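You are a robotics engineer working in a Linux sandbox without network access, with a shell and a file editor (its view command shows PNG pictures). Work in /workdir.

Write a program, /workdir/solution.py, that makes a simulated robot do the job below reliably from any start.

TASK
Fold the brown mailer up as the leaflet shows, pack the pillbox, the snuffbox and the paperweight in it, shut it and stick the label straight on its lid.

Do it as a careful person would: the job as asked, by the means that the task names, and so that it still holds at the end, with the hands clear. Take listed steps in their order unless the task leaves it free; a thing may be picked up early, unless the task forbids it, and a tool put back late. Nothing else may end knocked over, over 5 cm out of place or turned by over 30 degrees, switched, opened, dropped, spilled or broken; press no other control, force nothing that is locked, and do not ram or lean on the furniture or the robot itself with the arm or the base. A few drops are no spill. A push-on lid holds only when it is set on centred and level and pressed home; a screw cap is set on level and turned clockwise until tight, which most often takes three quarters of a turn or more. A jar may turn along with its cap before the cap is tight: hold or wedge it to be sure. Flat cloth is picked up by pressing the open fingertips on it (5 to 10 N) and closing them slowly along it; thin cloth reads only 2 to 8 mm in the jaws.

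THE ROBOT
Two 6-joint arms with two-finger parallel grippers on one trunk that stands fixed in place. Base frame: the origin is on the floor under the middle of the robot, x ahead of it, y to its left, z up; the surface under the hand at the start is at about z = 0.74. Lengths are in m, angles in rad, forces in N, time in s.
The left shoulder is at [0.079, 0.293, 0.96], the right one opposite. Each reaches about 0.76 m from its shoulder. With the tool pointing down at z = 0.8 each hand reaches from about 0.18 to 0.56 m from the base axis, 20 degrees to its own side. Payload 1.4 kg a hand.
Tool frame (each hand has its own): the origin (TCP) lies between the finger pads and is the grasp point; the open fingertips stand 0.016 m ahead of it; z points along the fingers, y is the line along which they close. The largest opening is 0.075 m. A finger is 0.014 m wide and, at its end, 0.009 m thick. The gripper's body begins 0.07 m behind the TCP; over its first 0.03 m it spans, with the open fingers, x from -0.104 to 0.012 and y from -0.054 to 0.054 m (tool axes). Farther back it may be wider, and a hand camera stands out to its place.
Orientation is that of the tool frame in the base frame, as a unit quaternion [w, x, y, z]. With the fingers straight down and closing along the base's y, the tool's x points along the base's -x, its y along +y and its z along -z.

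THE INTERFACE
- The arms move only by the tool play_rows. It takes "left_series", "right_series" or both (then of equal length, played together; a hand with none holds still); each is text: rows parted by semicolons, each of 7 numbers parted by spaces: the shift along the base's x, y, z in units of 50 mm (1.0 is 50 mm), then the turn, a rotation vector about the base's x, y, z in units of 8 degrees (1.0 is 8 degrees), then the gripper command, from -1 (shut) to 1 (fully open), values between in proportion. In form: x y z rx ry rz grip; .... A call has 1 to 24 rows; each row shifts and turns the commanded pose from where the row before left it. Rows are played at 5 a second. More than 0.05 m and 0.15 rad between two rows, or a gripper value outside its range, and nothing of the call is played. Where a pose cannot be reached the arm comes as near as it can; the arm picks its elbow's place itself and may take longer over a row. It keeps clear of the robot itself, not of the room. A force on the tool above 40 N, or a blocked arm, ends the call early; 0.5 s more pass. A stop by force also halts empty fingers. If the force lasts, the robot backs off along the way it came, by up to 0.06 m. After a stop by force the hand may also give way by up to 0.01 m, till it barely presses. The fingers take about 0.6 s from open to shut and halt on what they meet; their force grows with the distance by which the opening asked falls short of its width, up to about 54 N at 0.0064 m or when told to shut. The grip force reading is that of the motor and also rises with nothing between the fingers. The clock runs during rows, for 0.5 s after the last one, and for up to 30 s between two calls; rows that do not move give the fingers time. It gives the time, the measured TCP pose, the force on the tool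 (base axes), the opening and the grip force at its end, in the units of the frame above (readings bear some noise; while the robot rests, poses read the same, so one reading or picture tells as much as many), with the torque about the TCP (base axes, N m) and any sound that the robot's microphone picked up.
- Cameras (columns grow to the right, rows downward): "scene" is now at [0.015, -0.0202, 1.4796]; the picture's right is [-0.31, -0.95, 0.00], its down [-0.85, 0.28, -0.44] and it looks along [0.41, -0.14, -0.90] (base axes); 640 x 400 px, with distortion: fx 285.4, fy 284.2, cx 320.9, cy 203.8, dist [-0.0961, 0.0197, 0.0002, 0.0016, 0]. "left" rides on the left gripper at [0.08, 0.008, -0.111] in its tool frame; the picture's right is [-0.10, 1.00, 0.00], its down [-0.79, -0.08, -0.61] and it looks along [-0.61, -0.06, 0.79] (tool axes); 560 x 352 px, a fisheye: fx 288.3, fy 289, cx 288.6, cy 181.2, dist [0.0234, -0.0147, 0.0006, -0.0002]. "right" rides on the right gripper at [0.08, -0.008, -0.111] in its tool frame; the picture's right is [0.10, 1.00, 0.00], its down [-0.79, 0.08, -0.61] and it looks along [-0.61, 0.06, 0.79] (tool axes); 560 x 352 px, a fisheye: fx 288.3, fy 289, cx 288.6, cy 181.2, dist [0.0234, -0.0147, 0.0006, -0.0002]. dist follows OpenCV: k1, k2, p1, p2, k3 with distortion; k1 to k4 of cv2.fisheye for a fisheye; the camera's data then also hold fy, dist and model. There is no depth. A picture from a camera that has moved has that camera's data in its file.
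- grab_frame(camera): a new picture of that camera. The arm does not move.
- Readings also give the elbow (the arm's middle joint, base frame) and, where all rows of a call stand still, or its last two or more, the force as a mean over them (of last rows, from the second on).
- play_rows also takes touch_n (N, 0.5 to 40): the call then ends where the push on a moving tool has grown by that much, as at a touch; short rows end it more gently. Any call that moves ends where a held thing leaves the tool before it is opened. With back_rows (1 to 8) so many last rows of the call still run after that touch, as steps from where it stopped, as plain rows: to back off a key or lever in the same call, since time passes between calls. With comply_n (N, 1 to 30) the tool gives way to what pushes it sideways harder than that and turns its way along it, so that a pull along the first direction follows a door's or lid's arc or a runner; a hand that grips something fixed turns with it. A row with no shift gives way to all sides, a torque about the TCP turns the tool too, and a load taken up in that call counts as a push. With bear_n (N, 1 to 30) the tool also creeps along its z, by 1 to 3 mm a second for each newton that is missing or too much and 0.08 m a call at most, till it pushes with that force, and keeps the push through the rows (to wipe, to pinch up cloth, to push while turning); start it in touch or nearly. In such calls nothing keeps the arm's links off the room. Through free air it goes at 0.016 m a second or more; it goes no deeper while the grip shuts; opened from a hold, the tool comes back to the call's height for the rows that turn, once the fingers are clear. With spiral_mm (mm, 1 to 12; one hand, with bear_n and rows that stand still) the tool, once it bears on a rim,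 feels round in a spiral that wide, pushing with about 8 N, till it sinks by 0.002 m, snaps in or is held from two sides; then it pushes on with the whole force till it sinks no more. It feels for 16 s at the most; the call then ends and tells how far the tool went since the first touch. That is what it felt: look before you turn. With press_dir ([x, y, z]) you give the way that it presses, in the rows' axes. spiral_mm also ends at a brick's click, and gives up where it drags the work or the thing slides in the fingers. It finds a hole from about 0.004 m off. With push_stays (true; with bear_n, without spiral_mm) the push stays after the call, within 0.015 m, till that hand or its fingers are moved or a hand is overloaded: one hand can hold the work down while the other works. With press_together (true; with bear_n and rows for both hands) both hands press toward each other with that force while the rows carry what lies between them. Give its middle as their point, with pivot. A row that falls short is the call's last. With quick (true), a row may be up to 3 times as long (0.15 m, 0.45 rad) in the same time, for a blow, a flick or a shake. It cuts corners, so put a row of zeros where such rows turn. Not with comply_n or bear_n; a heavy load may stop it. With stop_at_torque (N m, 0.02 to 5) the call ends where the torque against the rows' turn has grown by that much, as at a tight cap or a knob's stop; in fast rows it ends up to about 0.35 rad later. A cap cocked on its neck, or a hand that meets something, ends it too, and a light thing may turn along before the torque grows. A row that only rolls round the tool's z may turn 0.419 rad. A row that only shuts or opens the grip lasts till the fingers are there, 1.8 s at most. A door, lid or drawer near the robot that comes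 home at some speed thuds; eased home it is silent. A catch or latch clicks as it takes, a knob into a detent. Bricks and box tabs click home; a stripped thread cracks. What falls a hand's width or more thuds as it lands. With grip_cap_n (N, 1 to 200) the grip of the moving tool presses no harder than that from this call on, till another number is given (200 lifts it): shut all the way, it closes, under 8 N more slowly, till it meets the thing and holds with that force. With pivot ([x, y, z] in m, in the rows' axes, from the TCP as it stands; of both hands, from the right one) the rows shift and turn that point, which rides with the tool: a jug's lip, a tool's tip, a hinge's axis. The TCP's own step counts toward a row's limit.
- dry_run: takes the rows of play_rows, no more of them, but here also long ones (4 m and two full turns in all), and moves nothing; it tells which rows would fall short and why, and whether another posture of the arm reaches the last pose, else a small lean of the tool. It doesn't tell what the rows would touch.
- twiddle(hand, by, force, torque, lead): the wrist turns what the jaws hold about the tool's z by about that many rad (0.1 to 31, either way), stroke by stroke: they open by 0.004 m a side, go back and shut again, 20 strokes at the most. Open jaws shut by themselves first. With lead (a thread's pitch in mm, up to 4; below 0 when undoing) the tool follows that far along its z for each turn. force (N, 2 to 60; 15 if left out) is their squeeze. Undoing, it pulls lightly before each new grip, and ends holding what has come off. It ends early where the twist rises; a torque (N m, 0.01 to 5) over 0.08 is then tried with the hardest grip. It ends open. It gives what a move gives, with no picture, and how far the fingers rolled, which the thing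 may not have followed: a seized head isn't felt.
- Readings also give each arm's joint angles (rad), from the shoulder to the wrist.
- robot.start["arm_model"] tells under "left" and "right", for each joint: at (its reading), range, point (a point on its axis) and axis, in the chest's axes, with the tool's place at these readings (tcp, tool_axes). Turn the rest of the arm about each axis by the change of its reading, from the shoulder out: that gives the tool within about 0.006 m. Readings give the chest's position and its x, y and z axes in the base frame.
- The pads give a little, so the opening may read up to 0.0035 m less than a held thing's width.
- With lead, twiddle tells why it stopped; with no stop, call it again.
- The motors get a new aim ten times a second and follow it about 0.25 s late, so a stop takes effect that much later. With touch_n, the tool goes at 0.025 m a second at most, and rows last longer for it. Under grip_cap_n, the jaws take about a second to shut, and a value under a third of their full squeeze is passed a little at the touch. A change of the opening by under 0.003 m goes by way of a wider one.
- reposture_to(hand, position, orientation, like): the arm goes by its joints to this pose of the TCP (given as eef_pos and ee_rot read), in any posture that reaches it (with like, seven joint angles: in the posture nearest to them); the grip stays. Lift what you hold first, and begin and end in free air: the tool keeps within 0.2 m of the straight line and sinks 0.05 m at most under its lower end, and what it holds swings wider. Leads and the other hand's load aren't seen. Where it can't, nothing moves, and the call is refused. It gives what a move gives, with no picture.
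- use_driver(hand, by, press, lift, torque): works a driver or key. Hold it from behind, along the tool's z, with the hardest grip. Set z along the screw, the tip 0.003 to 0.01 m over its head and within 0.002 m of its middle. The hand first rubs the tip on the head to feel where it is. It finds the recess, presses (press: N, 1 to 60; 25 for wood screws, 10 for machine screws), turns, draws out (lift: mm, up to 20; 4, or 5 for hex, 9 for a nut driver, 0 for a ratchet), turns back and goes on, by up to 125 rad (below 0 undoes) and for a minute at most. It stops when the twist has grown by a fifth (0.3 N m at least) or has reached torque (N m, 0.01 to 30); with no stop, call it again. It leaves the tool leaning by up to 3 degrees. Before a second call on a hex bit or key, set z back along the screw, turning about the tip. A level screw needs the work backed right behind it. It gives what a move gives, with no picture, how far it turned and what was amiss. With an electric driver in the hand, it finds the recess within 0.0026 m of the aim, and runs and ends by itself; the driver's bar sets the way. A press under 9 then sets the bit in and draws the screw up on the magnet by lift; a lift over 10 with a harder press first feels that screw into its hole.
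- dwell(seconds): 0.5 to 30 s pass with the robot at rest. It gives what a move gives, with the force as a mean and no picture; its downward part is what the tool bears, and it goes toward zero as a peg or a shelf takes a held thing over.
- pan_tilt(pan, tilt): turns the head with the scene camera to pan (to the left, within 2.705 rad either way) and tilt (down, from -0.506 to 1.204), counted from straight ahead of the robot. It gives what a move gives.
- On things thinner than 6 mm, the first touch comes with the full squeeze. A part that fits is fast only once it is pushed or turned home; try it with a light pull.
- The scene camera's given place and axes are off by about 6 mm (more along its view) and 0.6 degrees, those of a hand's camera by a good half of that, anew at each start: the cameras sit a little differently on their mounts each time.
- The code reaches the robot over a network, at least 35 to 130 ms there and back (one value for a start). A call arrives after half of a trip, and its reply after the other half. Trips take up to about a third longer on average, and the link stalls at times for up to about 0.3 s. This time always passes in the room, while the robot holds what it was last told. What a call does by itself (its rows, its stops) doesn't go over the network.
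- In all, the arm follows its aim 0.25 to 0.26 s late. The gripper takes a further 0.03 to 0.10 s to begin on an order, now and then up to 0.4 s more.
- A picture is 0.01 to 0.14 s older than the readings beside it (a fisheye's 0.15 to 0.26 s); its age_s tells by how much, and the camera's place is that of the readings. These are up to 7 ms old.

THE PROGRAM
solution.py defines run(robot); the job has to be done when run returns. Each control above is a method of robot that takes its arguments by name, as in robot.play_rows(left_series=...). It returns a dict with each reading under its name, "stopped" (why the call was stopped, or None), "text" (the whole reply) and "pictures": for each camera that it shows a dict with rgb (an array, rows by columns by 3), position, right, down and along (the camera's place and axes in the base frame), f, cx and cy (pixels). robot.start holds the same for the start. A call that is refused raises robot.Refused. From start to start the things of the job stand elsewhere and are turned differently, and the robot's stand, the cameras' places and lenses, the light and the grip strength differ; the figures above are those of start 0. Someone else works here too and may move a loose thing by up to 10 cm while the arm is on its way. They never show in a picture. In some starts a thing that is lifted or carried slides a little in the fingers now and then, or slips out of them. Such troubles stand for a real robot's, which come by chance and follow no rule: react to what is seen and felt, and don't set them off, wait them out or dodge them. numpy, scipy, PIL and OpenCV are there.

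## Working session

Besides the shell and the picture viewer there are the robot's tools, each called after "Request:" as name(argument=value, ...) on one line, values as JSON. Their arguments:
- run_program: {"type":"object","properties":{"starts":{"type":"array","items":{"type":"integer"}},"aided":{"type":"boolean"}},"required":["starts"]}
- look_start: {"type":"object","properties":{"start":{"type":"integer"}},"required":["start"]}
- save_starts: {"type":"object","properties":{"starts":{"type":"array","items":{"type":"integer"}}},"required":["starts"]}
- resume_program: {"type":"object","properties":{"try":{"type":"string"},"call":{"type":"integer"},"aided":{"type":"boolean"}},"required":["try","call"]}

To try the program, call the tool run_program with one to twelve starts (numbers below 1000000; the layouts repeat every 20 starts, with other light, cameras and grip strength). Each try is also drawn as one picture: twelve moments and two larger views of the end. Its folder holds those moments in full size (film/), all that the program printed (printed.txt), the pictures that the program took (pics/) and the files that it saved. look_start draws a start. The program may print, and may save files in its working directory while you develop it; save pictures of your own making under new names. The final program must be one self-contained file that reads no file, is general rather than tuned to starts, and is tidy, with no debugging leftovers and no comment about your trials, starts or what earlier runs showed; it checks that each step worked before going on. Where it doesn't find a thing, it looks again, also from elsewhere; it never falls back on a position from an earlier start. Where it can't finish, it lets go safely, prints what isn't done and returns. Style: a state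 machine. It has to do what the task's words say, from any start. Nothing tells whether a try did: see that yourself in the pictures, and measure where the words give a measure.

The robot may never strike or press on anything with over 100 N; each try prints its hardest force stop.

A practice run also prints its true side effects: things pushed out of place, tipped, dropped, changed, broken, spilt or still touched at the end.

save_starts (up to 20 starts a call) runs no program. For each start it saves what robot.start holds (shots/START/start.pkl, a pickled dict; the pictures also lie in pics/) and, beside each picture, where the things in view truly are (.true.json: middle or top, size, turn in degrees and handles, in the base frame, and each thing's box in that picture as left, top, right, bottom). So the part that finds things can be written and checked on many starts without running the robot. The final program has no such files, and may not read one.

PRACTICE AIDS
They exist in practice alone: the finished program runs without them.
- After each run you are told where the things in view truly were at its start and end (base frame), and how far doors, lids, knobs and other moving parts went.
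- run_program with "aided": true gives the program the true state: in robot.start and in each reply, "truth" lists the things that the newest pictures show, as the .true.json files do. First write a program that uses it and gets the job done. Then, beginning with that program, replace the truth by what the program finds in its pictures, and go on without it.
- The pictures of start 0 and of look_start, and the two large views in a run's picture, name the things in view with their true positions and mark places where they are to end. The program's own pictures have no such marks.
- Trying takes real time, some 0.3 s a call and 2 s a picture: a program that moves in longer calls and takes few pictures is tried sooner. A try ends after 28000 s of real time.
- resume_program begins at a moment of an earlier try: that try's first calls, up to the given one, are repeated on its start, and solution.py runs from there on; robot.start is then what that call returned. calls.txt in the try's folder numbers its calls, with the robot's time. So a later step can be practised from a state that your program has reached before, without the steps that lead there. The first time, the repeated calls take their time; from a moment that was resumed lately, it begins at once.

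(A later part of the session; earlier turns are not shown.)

```bash
cd /workdir; ls runs | tail -15; wc -l src/*.py
```

```text
092_start97
092_start98
092_start99
093_start120
093_start121
093_start122
093_start123
093_start125
093_start128
093_start129
093_start131
093_start132
093_start133
093_start134
093_start137
   355 src/a_base.py
   235 src/b_rig.py
    67 src/c0_model.py
    89 src/c_blank.py
   217 src/c_fit.py
    57 src/d_calib.py
   110 src/e_moves.py
   148 src/f_walls.py
   144 src/g_sides.py
   195 src/h_lid.py
    98 src/i_find.py
   123 src/i_things.py
   102 src/j_label.py
   129 src/j_zeyes.py
   366 src/k_job.py
  2435 total
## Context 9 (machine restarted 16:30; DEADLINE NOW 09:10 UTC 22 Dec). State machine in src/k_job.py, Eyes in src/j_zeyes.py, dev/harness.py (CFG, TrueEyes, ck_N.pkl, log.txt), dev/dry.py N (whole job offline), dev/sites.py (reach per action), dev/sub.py
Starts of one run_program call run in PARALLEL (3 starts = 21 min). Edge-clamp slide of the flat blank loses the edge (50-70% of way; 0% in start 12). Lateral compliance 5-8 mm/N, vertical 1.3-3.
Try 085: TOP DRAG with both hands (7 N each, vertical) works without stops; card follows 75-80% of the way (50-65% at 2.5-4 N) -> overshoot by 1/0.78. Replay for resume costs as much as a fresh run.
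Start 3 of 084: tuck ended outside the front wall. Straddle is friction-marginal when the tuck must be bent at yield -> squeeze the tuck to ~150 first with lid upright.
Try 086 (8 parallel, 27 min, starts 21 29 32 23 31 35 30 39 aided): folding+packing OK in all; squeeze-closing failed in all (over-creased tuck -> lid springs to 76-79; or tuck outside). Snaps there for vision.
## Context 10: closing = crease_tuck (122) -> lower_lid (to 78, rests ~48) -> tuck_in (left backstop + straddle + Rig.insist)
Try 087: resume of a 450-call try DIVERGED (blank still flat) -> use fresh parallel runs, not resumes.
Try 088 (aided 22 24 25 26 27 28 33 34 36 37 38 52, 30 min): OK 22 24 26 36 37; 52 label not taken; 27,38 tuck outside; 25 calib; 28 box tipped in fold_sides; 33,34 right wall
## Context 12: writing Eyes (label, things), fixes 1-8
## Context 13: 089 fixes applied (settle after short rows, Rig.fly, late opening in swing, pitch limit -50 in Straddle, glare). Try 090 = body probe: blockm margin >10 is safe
```

```bash
cd /workdir; cat src/h_lid.py
```

```text
# ------------------------------------------------------------------ the lid

WING_TOP = 151
STOP_ATTITUDE = (50, 18, 42)
SQUARE_BACK, NEARLY_SHUT = 91, 22
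TUCK_WEDGED, GRIP_DEPTH = 113, 24
PITCH_RANGE = (-50, 10)
PRESS_HOME = [(71, 112, 17, 5), (76, 62, 15, 5), (83, 18, 22, 6), (90, -10, 20, 10)]


def drag_box(rig, box, goal):
    """Pinch the folded box by its front wall and slide it to the goal."""
    point, att, step = np.array([-WALL_U - 2, 10, 30]), (90, 0, 30), box.step_to(goal)
    first, last, above = Side(box, 'right'), Side(goal, 'right'), np.array([0, 28, 50])
    rows = rig.swing('right', first.pose(point + 2 * above, att), 0.04)
    rig.play({'right': rows + rig.line('right', [first.pose(point, att)], after=rows[-1])})
    rig.grip('right', 0)
    way = [Side(box.nudged(step * share), 'right').pose(point, att) for share in np.linspace(0, 1, 5)[1:]]
    rig.move('right', way, 0.06, 20)
    rig.move('right', [last.leg(point, att, gap=20), last.leg(point + 1.5 * above, att)])


def block_box(rig, side):
    """Stand a fingertip against the front end of a side wall, so that the box cannot turn that way."""
    att = (0, -20, 35)
    point = np.array([-36, OUTER_V + CARD / 2 + side.reach(att, -EY) - 1, 28])
    rows = rig.swing(side.hand, side.pose(point + (0, 50, 60), att), 0)
    rig.play({side.hand: rows + rig.line(side.hand, [side.pose(point + 12 * EY, att), side.pose(point, att)], after=rows[-1])})


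def unblock_box(rig, side):
    rig.play({side.hand: let_up(rig, side.hand, side.vector((0, 60, 50)) * MM)})


def fold_wing(rig, side, back):
    """Pinch a wing of the upright lid and turn it far in, so that it springs back to square."""
    wall = Flap((WALL_U, WING_V, CARD / 2), EX, 108)
    wing, lean = Flap(wall.point(back), EY, 27, -EX), 48

    def leg(angle, gap=0, drawn=0):
        pose = side.pose(wing.point(angle), tilted(90 - angle, lean)) * Pose((0, 0, -drawn * MM))
        return Leg(pose, gap * MM, np.r_[0, 0, 0, 0.15 * side.sign * EZ * (angle > 100)])

    start = leg(0, 36, 50)
    rows = rig.swing(side.hand, leg(0, 36, 90).pose, start.gap)
    rig.play({side.hand: rows + rig.line(side.hand, [start, leg(0, 36)], after=rows[-1])})
    rig.move(side.hand, [leg(0)])
    rig.grip(side.hand, 0)
    rig.move(side.hand, [leg(angle) for angle in np.linspace(0, WING_TOP, 12)[1:]], spin=40)
    rig.robot.dwell(seconds=12)
    rig.move(side.hand, [leg(angle) for angle in np.linspace(WING_TOP, 92, 5)[1:]], spin=40)
    rig.move(side.hand, [leg(89, 24), leg(89, 24, 50)])


def fold_tuck(rig, side, back):
    """Pinch the tuck down to its hinge and bend it forwards."""
    hinge = Flap((WALL_U, 35, CARD / 2), EX, TUCK_U - WALL_U).point(back)
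    tuck, first = Flap(hinge, EZ, 8, -EX), back - 90

    def leg(angle, gap, radius=8, give=0.0):
        push = np.array([2.5, 0, -6]) * (gap == 0) * np.clip(angle / 15, 0, 1) * give
        return side.leg(tuck.point(angle, radius), (90, 0, 22, -angle), push, gap)

    start = leg(first + 8, 44, 66)
    rows = rig.swing(side.hand, start.pose.shifted(side.vector((-20, 40, 10)) * MM), start.gap)
    rig.play({side.hand: rows + rig.line(side.hand, [start, leg(first + 8, 44)], after=rows[-1])})
    rig.move(side.hand, [leg(first + 4, 0)], 0.02)
    rig.grip(side.hand, 0)
    rig.move(side.hand, [leg(angle, 0, give=1) for angle in (20, 40, 60, 80)], spin=30)
    rig.robot.dwell(seconds=4)
    rig.move(side.hand, [leg(60, 0, give=0.4), leg(45, 0)], spin=30)
    rig.grip(side.hand, 0.03)
    rig.move(side.hand, [leg(45, 30, 70)])


class Straddle:
    """The jaws astride the lid's front edge, with the back wall, the lid and the tuck at these angles."""

    def __init__(self, side, back, lid, tuck):
        self.hinge = Flap((WALL_U, 5, CARD / 2), EX, LID_U - WALL_U).point(back)
        self.edge = Flap(Flap(self.hinge, EX, LID_LENGTH).point(back + lid), EX, 50)
        self.side, self.lid, self.tuck = side, back + lid, back + lid + tuck

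    def leg(self, behind, ahead, clear=0.0, push=(0, 0)):
        """One fingertip `behind` the edge and `clear` of the lid, the other `ahead` of it on the tuck; `push` is along u and z."""
        rear, front = self.edge.point(self.lid, -behind, CARD / 2 + clear), self.edge.point(self.tuck, ahead, CARD / 2)
        u, _, z = rear - front
        gap, pitch = np.hypot(u, z), np.clip(np.degrees(np.arctan2(-z, u)), *PITCH_RANGE)
        lever = gap / 2 * (sind(pitch) * EZ - cosd(pitch) * EX)
        return Leg(self.side.pose(front - lever if pitch > 0 else rear + lever, (90, 0, 42, pitch)), gap * MM, self.side.wrench((push[0], 0, push[1]), lever * (clear > 1)))


def feel_lid(rig, side):
    """From where the fingertips astride the lid's edge are: the angles of lid and tuck, and each tip's distance from the edge."""
    def bearing(point, hinge):
        u, _, z = point - hinge
        return np.degrees(np.arctan2(z, u) + CARD / 2 / np.hypot(u, z)) % 360, np.hypot(u, z)

    tip, hinge = rig.tip(side.hand), Straddle(side, SQUARE_BACK, 0, 0).hinge
    front, rear = sorted((side.local(tip.apply(way * rig.opening(side.hand) / 2 * EY)) for way in (-1, 1)), key=lambda point: point[0])
    lid, radius = bearing(rear, hinge)
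    tuck, ahead = bearing(front, Flap(hinge, EX, LID_LENGTH).point(lid))
    return lid - SQUARE_BACK, tuck - lid, LID_LENGTH - radius, ahead


def wedge_tuck(rig, mailer):
    """Press the tuck down, far from its hinge, till it and the lid are wedged between the jaws. Tells whether they are."""
    side, start = mailer.side('right'), np.array([mailer['back'], mailer['lid'], mailer['tuck']])
    lid = np.interp(mailer['back'] + mailer['lid'], (86, 104, 146), (6, 20, 50))
    goal, slope = np.array([SQUARE_BACK, lid, TUCK_WEDGED]), np.interp(lid, (6, 20, 50), (18, 32, 72))

    def leg(share, ahead, clear, force, slope):
        return Straddle(side, *(start + share * (goal - start))).leg(GRIP_DEPTH, ahead, clear, (force * sind(slope), -force * cosd(slope)))

    first = leg(-0.15 * (mailer['lid'] > 25), 38, 7, 0, 0)
    rows = rig.swing('right', first.pose.shifted(side.vector((-8, 25, 45)) * MM), first.gap)
    rig.play({'right': rows + rig.line('right', [first.pose.shifted(0.016 * EZ)], after=rows[-1])})
    rig.move('right', [first, leg(0.3, 40, 6, 3.4, slope - 12), leg(0.65, 39, 4, 5.6, slope), leg(1, 31, 2, 7.5, slope)], 0.04)
    if rig.opening('right') > rig.row['right'].gap + 0.006:
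        return False
    for _ in range(2):
        _, tuck, behind, ahead = feel_lid(rig, side)
        if 90 < tuck < TUCK_WEDGED - 1:
            narrower = np.radians(TUCK_WEDGED + 4 - tuck) * min(behind, ahead) * 0.85
            rig.grip('right', rig.row['right'].gap - np.clip(narrower, 3.2, 7) * MM)
    return feel_lid(rig, side)[1] > 105


def lower_lid(rig, box, locate):
    """Carry the lid down with the tuck wedged against it, till wings and tuck are in. Gives the box's pose then, or None.

    The box may slide meanwhile; `locate` finds it, given the angles of lid and tuck.
    """
    side = Side(box, 'right')
    lid, tuck, *tips = feel_lid(rig, side)

    def leg(angle, more):
        push = [np.interp(angle, (20, 45, 68), parts) for parts in ((-1.6, -1.2, 0), (-7.5, -5, -5))] + more * np.array([-0.45, -0.89])
        return Straddle(side, SQUARE_BACK, angle, tuck).leg(*tips, 0, push)._replace(gap=None)

    for goal, enough in ((22, 14), (46, 39), (69, 64)):
        for more in (0, 2.5, 5, 8):
            if lid < enough:
                rig.move('right', [leg(angle, more) for angle in ([goal] if more else np.linspace(lid + 5, goal, 3))], 0.05)
                side = Side(locate({'back': SQUARE_BACK, 'lid': feel_lid(rig, side)[0], 'tuck': tuck + 6}), 'right')
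                lid = feel_lid(rig, side)[0]
        if lid < enough:
            return None
    return side.box


def seat_lid(rig, box):
    """Let the tuck go against the front wall, press the lid home and squeeze the front wall upright."""
    def leg(lid, tuck, ahead, down):
        return Straddle(Side(box, 'right'), SQUARE_BACK, lid, tuck).leg(GRIP_DEPTH, ahead, 0, (0, -down))

    rig.move('right', [leg(*key) for key in PRESS_HOME], 0.05)
    before, squeeze = leg(90, 35, 24, 10), leg(90, 104, 14, 10)
    rig.move('right', [before, squeeze], 0.012, 15)
    rig.robot.dwell(seconds=10)
    rig.move('right', [before], 0.012, 15)


def close_lid(rig, mailer, locate):
    """Shut the lid. If it is half shut already, the left hand stands behind the box so that it cannot slide away."""
    behind, backed = mailer.side('left'), mailer['lid'] > 25
    if backed:
        stop = np.array([WALL_U + CARD / 2 + behind.reach(STOP_ATTITUDE, -EX) + 1, 20, behind.reach(STOP_ATTITUDE, -EZ)])
        hold_down(rig, behind, stop, STOP_ATTITUDE, np.array([-2, 0, -14]))
    box = wedge_tuck(rig, mailer) and lower_lid(rig, mailer.pose, locate)
    if box:
        seat_lid(rig, box)
    else:
        rig.move('right', [Leg(None, 0.062, NO_PUSH)])
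    rows = {'right': let_up(rig, 'right', 0.06 * EZ)}
    if backed:
        rows['left'] = let_up(rig, 'left', behind.vector((0, 40, 75)) * MM)
    rig.play(rows)


def is_shut(mailer, gape=2.5):
    return mailer['back'] + mailer['lid'] > 180 - gape


def press_lid(rig, mailer):
    """Press home a lid whose tuck is inside the box."""
    side, att = mailer.side('right'), (20, -10, 15)
    lid = Flap(Straddle(side, SQUARE_BACK, 0, 0).hinge, EX, LID_LENGTH - 22)
    legs = [side.leg(lid.point(SQUARE_BACK + angle, behind=4), att, -down * EZ) for angle, down in ((mailer['lid'] - 10, 0), (mailer['lid'], 3), (90, 10))]
    rows = rig.swing('right', legs[0].pose.shifted(0.04 * EZ), 0)
    rig.play({'right': rows + rig.line('right', legs, 0.05, after=rows[-1])})
    rig.robot.dwell(seconds=20)
    rig.play({'right': let_up(rig, 'right', 0.06 * EZ)})
```

```bash
cd /workdir; cat src/k_job.py; cat dev/lg.sh
```

```text
# -------------------------------------------------------- the state machine

FOLDING_X, BOXING_X, SHUTTING_X, LABELLING_YAW = 0.30, 0.412, 0.392, 30
FEEDER_REACH = 0.315
STRIP = ('outer', 'top', 'inner')
LOCKED_SIDE = {'outer': 90, 'top': 84, 'inner': 96, 'front ear': 90, 'back ear': 90}


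class Job:
    """Each state checks its goal against the latest survey, acts if it isn't met, and names the next state."""

    def __init__(self, robot):
        self.rig = Rig(robot)
        self.eyes = Eyes(self.rig)
        self.attempts = Counter()
        self.to_do = ['fold the mailer', 'pack the things', 'shut the mailer', 'stick the label']
        self.mailer, self.label, self.hold, self.middle = None, None, None, 0.0
        self.spots, self.locked, self.fixed = {}, set(), {}

    def run(self):
        state = self.find_blank
        while state:
            state = self.step(state)

    def step(self, state):
        """Run one state. If an arm couldn't make its move, the state begins again after a new look."""
        try:
            return state()
        except (OutOfReach, self.rig.robot.Refused) as trouble:
            self.attempt(f'go on: {trouble}'.split('[')[0], 3)
            let_go(self.rig)
            if self.label:
                self.survey()
            return state

    def attempt(self, what, most):
        self.attempts[what] += 1
        if self.attempts[what] > most:
            raise Failure(f'could not {what}')

    def survey(self, expected=None, pose=None):
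        """Look at the mailer again, given the likely angles of the hinges that were just worked on, or its likely new pose."""
        mailer, expected = Mailer(pose or self.mailer.pose, self.mailer.angles), expected or {}
        self.rig.card = np.vstack([Shape(mailer).points(), Shape(mailer.folded(expected)).points()])
        self.mailer = self.eyes.survey(mailer, expected, self.fixed)
        self.rig.card = Shape(self.mailer).points()

    def site(self, x, yaw=0):
        return Pose.level(x, self.middle, yaw)

    def border(self):
        return max(self.middle, self.mailer.pose.p[1] - 0.01)

    def stands_at(self, goal, along=0.012, across=0.02, turned=4):
        step = goal.step_to(self.mailer.pose)
        return abs(step[0]) < along and abs(step[1]) < across and abs(np.degrees(step[5])) < turned

    def move_mailer(self, goal):
        """Slide the half-folded mailer: by its side strips while they lie flat, later by its front wall."""
        self.attempt('slide the mailer into place', 16)
        if all(self.mailer[f'{hand} outer'] < 15 for hand in HANDS):
            drag_blank(self.rig, self.mailer.pose, goal, STRIP_HOLDS)
        else:
            drag_box(self.rig, self.mailer.pose, goal)
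        self.survey(pose=goal)

    def put_back(self):
        """Slide the mailer back if the work on it has pushed it off its site. Tells whether it had to."""
        strayed = not self.stands_at(self.site(BOXING_X), 0.024, 0.035, 8)
        if strayed:
            self.move_mailer(self.site(BOXING_X))
        return strayed

    # ------------------------------------------------------- getting ready

    def find_blank(self):
        self.attempt('find the flat mailer', 4)
        park(self.rig)
        blank = self.eyes.find_blank(self.attempts['find the flat mailer'])
        if blank is None:
            return self.find_blank
        self.mailer = Mailer(blank)
        return self.calibrate

    def calibrate(self):
        for hand in HANDS:
            if not self.rig.arms[hand].sightings:
                self.attempt(f'calibrate the {hand} hand', 3)
                calibrate_hand(self.rig, hand, self.mailer.pose)
                park(self.rig)
                blank = self.eyes.find_blank(1)
                if blank is None or np.linalg.norm(blank.step_to(self.mailer.pose)[[0, 1, 5]] * (1, 1, 0.2)) > 0.004:
                    self.rig.arms[hand].forget()
                    return self.find_blank
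                return self.calibrate
        return self.find_label

    def find_label(self):
        self.label = self.eyes.find_label()
        self.rig.feeder = self.label * Pose((0.0453, 0, -FEEDER_SIZE[2] / 2))
        self.middle = max(0.0, self.rig.feeder.apply(lattice((-60, 60), (-59, 59), 0))[:, 1].max() + FEEDER_REACH)
        return self.clear_table

    def clear_table(self):
        """Set aside the things that stand where the mailer is to be folded."""
        self.spots = self.eyes.find_things()
        crowding = [name for name, spot in self.spots.items() if in_the_way(spot.p, self.border())]
        if not crowding:
            self.survey()
            return self.centre_blank
        self.attempt('clear the table', 9)
        self.shift_thing(max(crowding, key=lambda name: self.spots[name].p[1]))
        return self.clear_table

    def take_thing(self, name, packing):
        """Pick a thing up after a close look at it, and tell how it is held."""
        others = [spot.p for other, spot in self.spots.items() if other != name]
        for _ in range(3):
            grasp = choose_grasp(self.rig, name, self.spots[name], others, packing)
            if grasp is None:
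                return None
            before, spot = self.spots[name], self.eyes.look_closely(name, self.spots[name], grasp)
            if spot is None:
                return None
            self.spots[name] = spot
            if np.linalg.norm(spot.p - before.p) < 0.008:
                grasp = choose_grasp(self.rig, name, spot, others, packing) if name == 'snuffbox' else grasp
                return grasp if grasp and pick(self.rig, spot.p, grasp) else None
        return None

    def shift_thing(self, name):
        grasp = self.take_thing(name, False)
        if grasp:
            goal = choose_aside(self.rig, name, grasp, self.border(), [spot.p for other, spot in self.spots.items() if other != name])
            carry(self.rig, grasp, [goal.shifted(0.036 * EZ), goal])
        self.rig.move('left', [self.rig.aimed('left') * Pose((0, 0, -0.04))], 0.12)

    def centre_blank(self):
        if self.stands_at(self.site(FOLDING_X + 0.004)):
            return self.lift_back_wall
        self.attempt('slide the blank into place', 5)
        drag_blank(self.rig, self.mailer.pose, self.site(FOLDING_X + 0.002), FLAT_HOLDS)
        self.survey(pose=self.site(FOLDING_X))
        return self.centre_blank

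    # --------------------------------------------------------------- folding

    def lift_back_wall(self):
        if self.mailer['back'] > 16:
            return self.raise_back_wall
        self.attempt('lift the back wall', 6)
        lift_back(self.rig, self.mailer)
        self.survey({'back': 26, 'lid': 0, 'right wing': 0})
        return self.centre_blank if self.mailer['back'] < 4 else self.lift_back_wall

    def raise_back_wall(self):
        if self.mailer['back'] > 74:
            return self.make_room
        self.attempt('raise the back wall', 4)
        press_back(self.rig, self.mailer)
        self.survey({'back': 85, 'lid': 0, 'tuck': 0, 'left back ear': -20, 'right back ear': -20})
        return self.raise_back_wall

    def make_room(self):
        """Move the mailer away from the robot, so that a hand fits in front of it."""
        if self.stands_at(self.site(BOXING_X + 0.003), 0.012, 0.025, 6):
            return self.lift_front_wall
        self.move_mailer(self.site(BOXING_X + 0.004))
        return self.make_room

    def lift_front_wall(self):
        if self.mailer['front'] > 36:
            return self.raise_front_wall
        self.attempt('lift the front wall', 4)
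        lift_front(self.rig, self.mailer)
        self.survey({'front': 50, 'back': self.mailer['back']})
        return self.make_room if self.mailer['front'] < 4 else self.lift_front_wall

    def raise_front_wall(self):
        tries = self.attempts['raise the front wall']
        if self.mailer['front'] > (85 if tries < 2 else 80):
            return self.fold_ears
        if not self.put_back():
            self.attempt('raise the front wall', 4)
            press_front(self.rig, self.mailer, 3 * min(tries, 2))
            self.survey({'front': 87, 'left front ear': 0, 'right front ear': 0})
        return self.raise_front_wall

    def fold_ears(self):
        for hand in ('right', 'left'):
            tries = self.attempts[f'fold the {hand} ears']
            back, front = (self.mailer[f'{hand} {wall} ear'] < (78 if tries < 3 else 74) for wall in ('back', 'front'))
            if back or front:
                if not self.put_back():
                    self.attempt(f'fold the {hand} ears', 4)
                    fold_ears(self.rig, self.mailer, hand, ('back', 'front') if back else ('front',), 6 * min(tries, 2))
                    self.survey({f'{hand} back ear': 86, f'{hand} front ear': 86})
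                return self.fold_ears
        self.fixed |= {name: self.mailer[name] for name in NAMES if name.endswith('ear')}
        return self.fold_sides

    def fold_sides(self):
        hand = next((hand for hand in ('right', 'left') if hand not in self.locked), None)
        if hand is None:
            self.to_do.remove('fold the mailer')
            return self.pack_things
        rig, side, strip = self.rig, self.mailer.side(hand), [f'{hand} {name}' for name in STRIP]
        outer, top, inner = (self.mailer[name] for name in strip)
        rig.clicked &= bool(outer > 65)
        if rig.clicked and outer > 80 and top + inner > 160:
            rig.clicked = False
            self.locked.add(hand)
            self.fixed |= {f'{hand} {name}': angle for name, angle in LOCKED_SIDE.items()}
            return self.fold_sides
        if self.put_back():
            return self.fold_sides
        edge, raised = strip_point(outer, top + inner), outer > 29 or top + inner > 45
        self.attempt(f'roll in the {hand} wall', 13)
        hold_floor(rig, self.mailer.side(OTHER[hand]))
        nudges, rolls = self.attempts['nudges'], self.attempts['rolls']
        leaning = min(self.mailer['front'], self.mailer['back']) < (87 if rolls > len(self.locked) else 83)
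        if not nudges or leaning and nudges <= rolls + raised:
            self.attempts['nudges'] += 1
            nudge_walls(rig, side, self.mailer['back'])
            expected = {'front': 87, 'back': 88}
        elif raised:
            self.attempts['rolls'] += 1
            roll_side(rig, side, edge, top + inner > 80)
            lock_side(rig, side)
            self.survey(dict(zip(strip, (90, 84, 96) if rig.clicked else (52, 45, 65))))
            return self.fold_sides
        elif 2 * outer + top + inner > 8:
            raise_side(rig, side, edge)
            expected = dict(zip(strip, (42, 23, 2)))
        else:
            crease_side(rig, side)
            expected = dict(zip(strip, (1, 18, 2)))
        leave_floor(rig, self.mailer.side(OTHER[hand]))
        self.survey(expected)
        return self.fold_sides

    # --------------------------------------------------------------- packing

    def pack_things(self):
        if self.put_back():
            return self.pack_things
        self.spots = self.eyes.find_things()
        left_out = [name for name, spot in self.spots.items() if not inside(spot.p, self.mailer.pose)]
        if not left_out:
            self.to_do.remove('pack the things')
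            return self.place_box
        name, box = left_out[0], self.mailer.pose
        self.attempt(f'pack the {name}', 6)
        if choose_grasp(self.rig, name, self.spots[name], [self.spots[other].p for other in left_out[1:]], True):
            taken = [box.local(spot.p)[1] / MM for other, spot in self.spots.items() if other not in left_out]
            slot = max(SLOTS, key=lambda v: min(slot_room(v, taken), SLOT_ROOM))
            if slot_room(slot, taken) < SLOT_ROOM:
                widen_slot(self.rig, box, slot, taken)
            grasp = self.take_thing(name, True)
            if grasp:
                pack(self.rig, name, grasp, box, slot)
        else:
            self.shift_thing(name)
        self.survey()
        return self.pack_things

    # -------------------------------------------------------------- shutting

    def place_box(self):
        goal = Pose.level(SHUTTING_X, max(0.0, self.middle - 0.09), 0)
        if self.stands_at(goal, 0.012, 0.02, 5):
            return self.fold_wings
        self.move_mailer(goal)
        return self.place_box

    def fold_wings(self):
        for hand in HANDS:
            if self.mailer[f'{hand} wing'] < 60:
                self.attempt(f'fold the {hand} wing', 3)
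                block_box(self.rig, self.mailer.side(OTHER[hand]))
                fold_wing(self.rig, self.mailer.side(hand), self.mailer['back'] + self.mailer['lid'] / 2)
                unblock_box(self.rig, self.mailer.side(OTHER[hand]))
                self.survey({f'{hand} wing': 86, 'lid': self.mailer['lid']})
                return self.fold_wings
        return self.fold_tuck

    def fold_tuck(self):
        if self.mailer['tuck'] > 32:
            return self.shut_lid
        self.attempt('fold the tuck', 3)
        fold_tuck(self.rig, self.mailer.side('right'), self.mailer['back'] + self.mailer['lid'] * 0.65)
        self.survey({'tuck': 50, 'lid': self.mailer['lid']})
        return self.fold_tuck

    def shut_lid(self):
        if is_shut(self.mailer):
            self.to_do.remove('shut the mailer')
            return self.turn_box
        self.attempt('shut the lid', 6)
        self.fixed |= {f'{hand} wing': 88 for hand in HANDS}
        if is_shut(self.mailer, NEARLY_SHUT):
            press_lid(self.rig, self.mailer)
        else:
            close_lid(self.rig, self.mailer, lambda angles: self.eyes.glance(self.mailer, angles, self.fixed))
        self.survey({'front': 89, 'back': 91, 'lid': 90, 'tuck': 88})
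        return self.shut_lid

    # ------------------------------------------------------------- labelling

    def turn_box(self):
        goal = Pose.level(0.415, 0, LABELLING_YAW)
        if self.stands_at(goal):
            return self.take_label
        self.attempt('turn the box for the label', 4)
        slide_box(self.rig, self.mailer.pose, goal)
        self.survey(pose=goal)
        return self.turn_box

    def take_label(self):
        self.attempt('take the label', 4)
        rig, box = self.rig, self.mailer.pose
        rig.play({'left': rig.swing('left', watch_pose(box, 'left'))})
        label = self.eyes.look_at_label(self.label)
        if label is None:
            self.label = self.eyes.find_label()
            return self.take_label
        hold = choose_hold(rig, label, box)
        take_label(rig, label, hold)
        self.hold = hold._replace(pitch=LAY_PITCH)
        rig.play({'right': rig.swing('right', label_pose(label_place(box), self.hold, *OVER_LID))})
        return self.stick_label

    def stick_label(self):
        rig, box = self.rig, self.mailer.pose
        slip = self.eyes.label_slip(self.hold)
        if slip is None:
            return self.take_label
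        lay_label(rig, box, self.hold, slip)
        rig.play({'right': rig.swing('right', PARK['right'])})
        press_label(rig, box)
        self.survey()
        return self.check_parcel

    def check_parcel(self):
        if not is_shut(self.mailer):
            self.attempt('keep the lid shut', 3)
            press_lid(self.rig, self.mailer)
            self.survey({'lid': 90})
            return self.check_parcel
        label = self.eyes.label_on_lid(self.mailer.pose)
        if label is None or abs(wrap(label.yaw, 180)) > 6:
            raise Failure('the label is not seen lying straight on the lid')
        self.to_do.remove('stick the label')
        park(self.rig)
        return None


def run(robot):
    job = Job(robot)
    try:
        job.run()
    except Failure as trouble:
        let_go(job.rig)
        print(f'Stopped: {trouble}. Not done: {", ".join(job.to_do)}.')
#!/bin/bash
# lg.sh RUN FROMPATTERN NLINES
awk -v p="$2" '$0~p{f=1} f' /workdir/runs/$1/log.txt | grep -v "look:\|watch:" | sed -E 's/ +/ /g; s/\[ /[/g; s/\(the readings.*//; s/; the commanded.*//' | head -${3:-40} | cut -c1-${4:-150}
```

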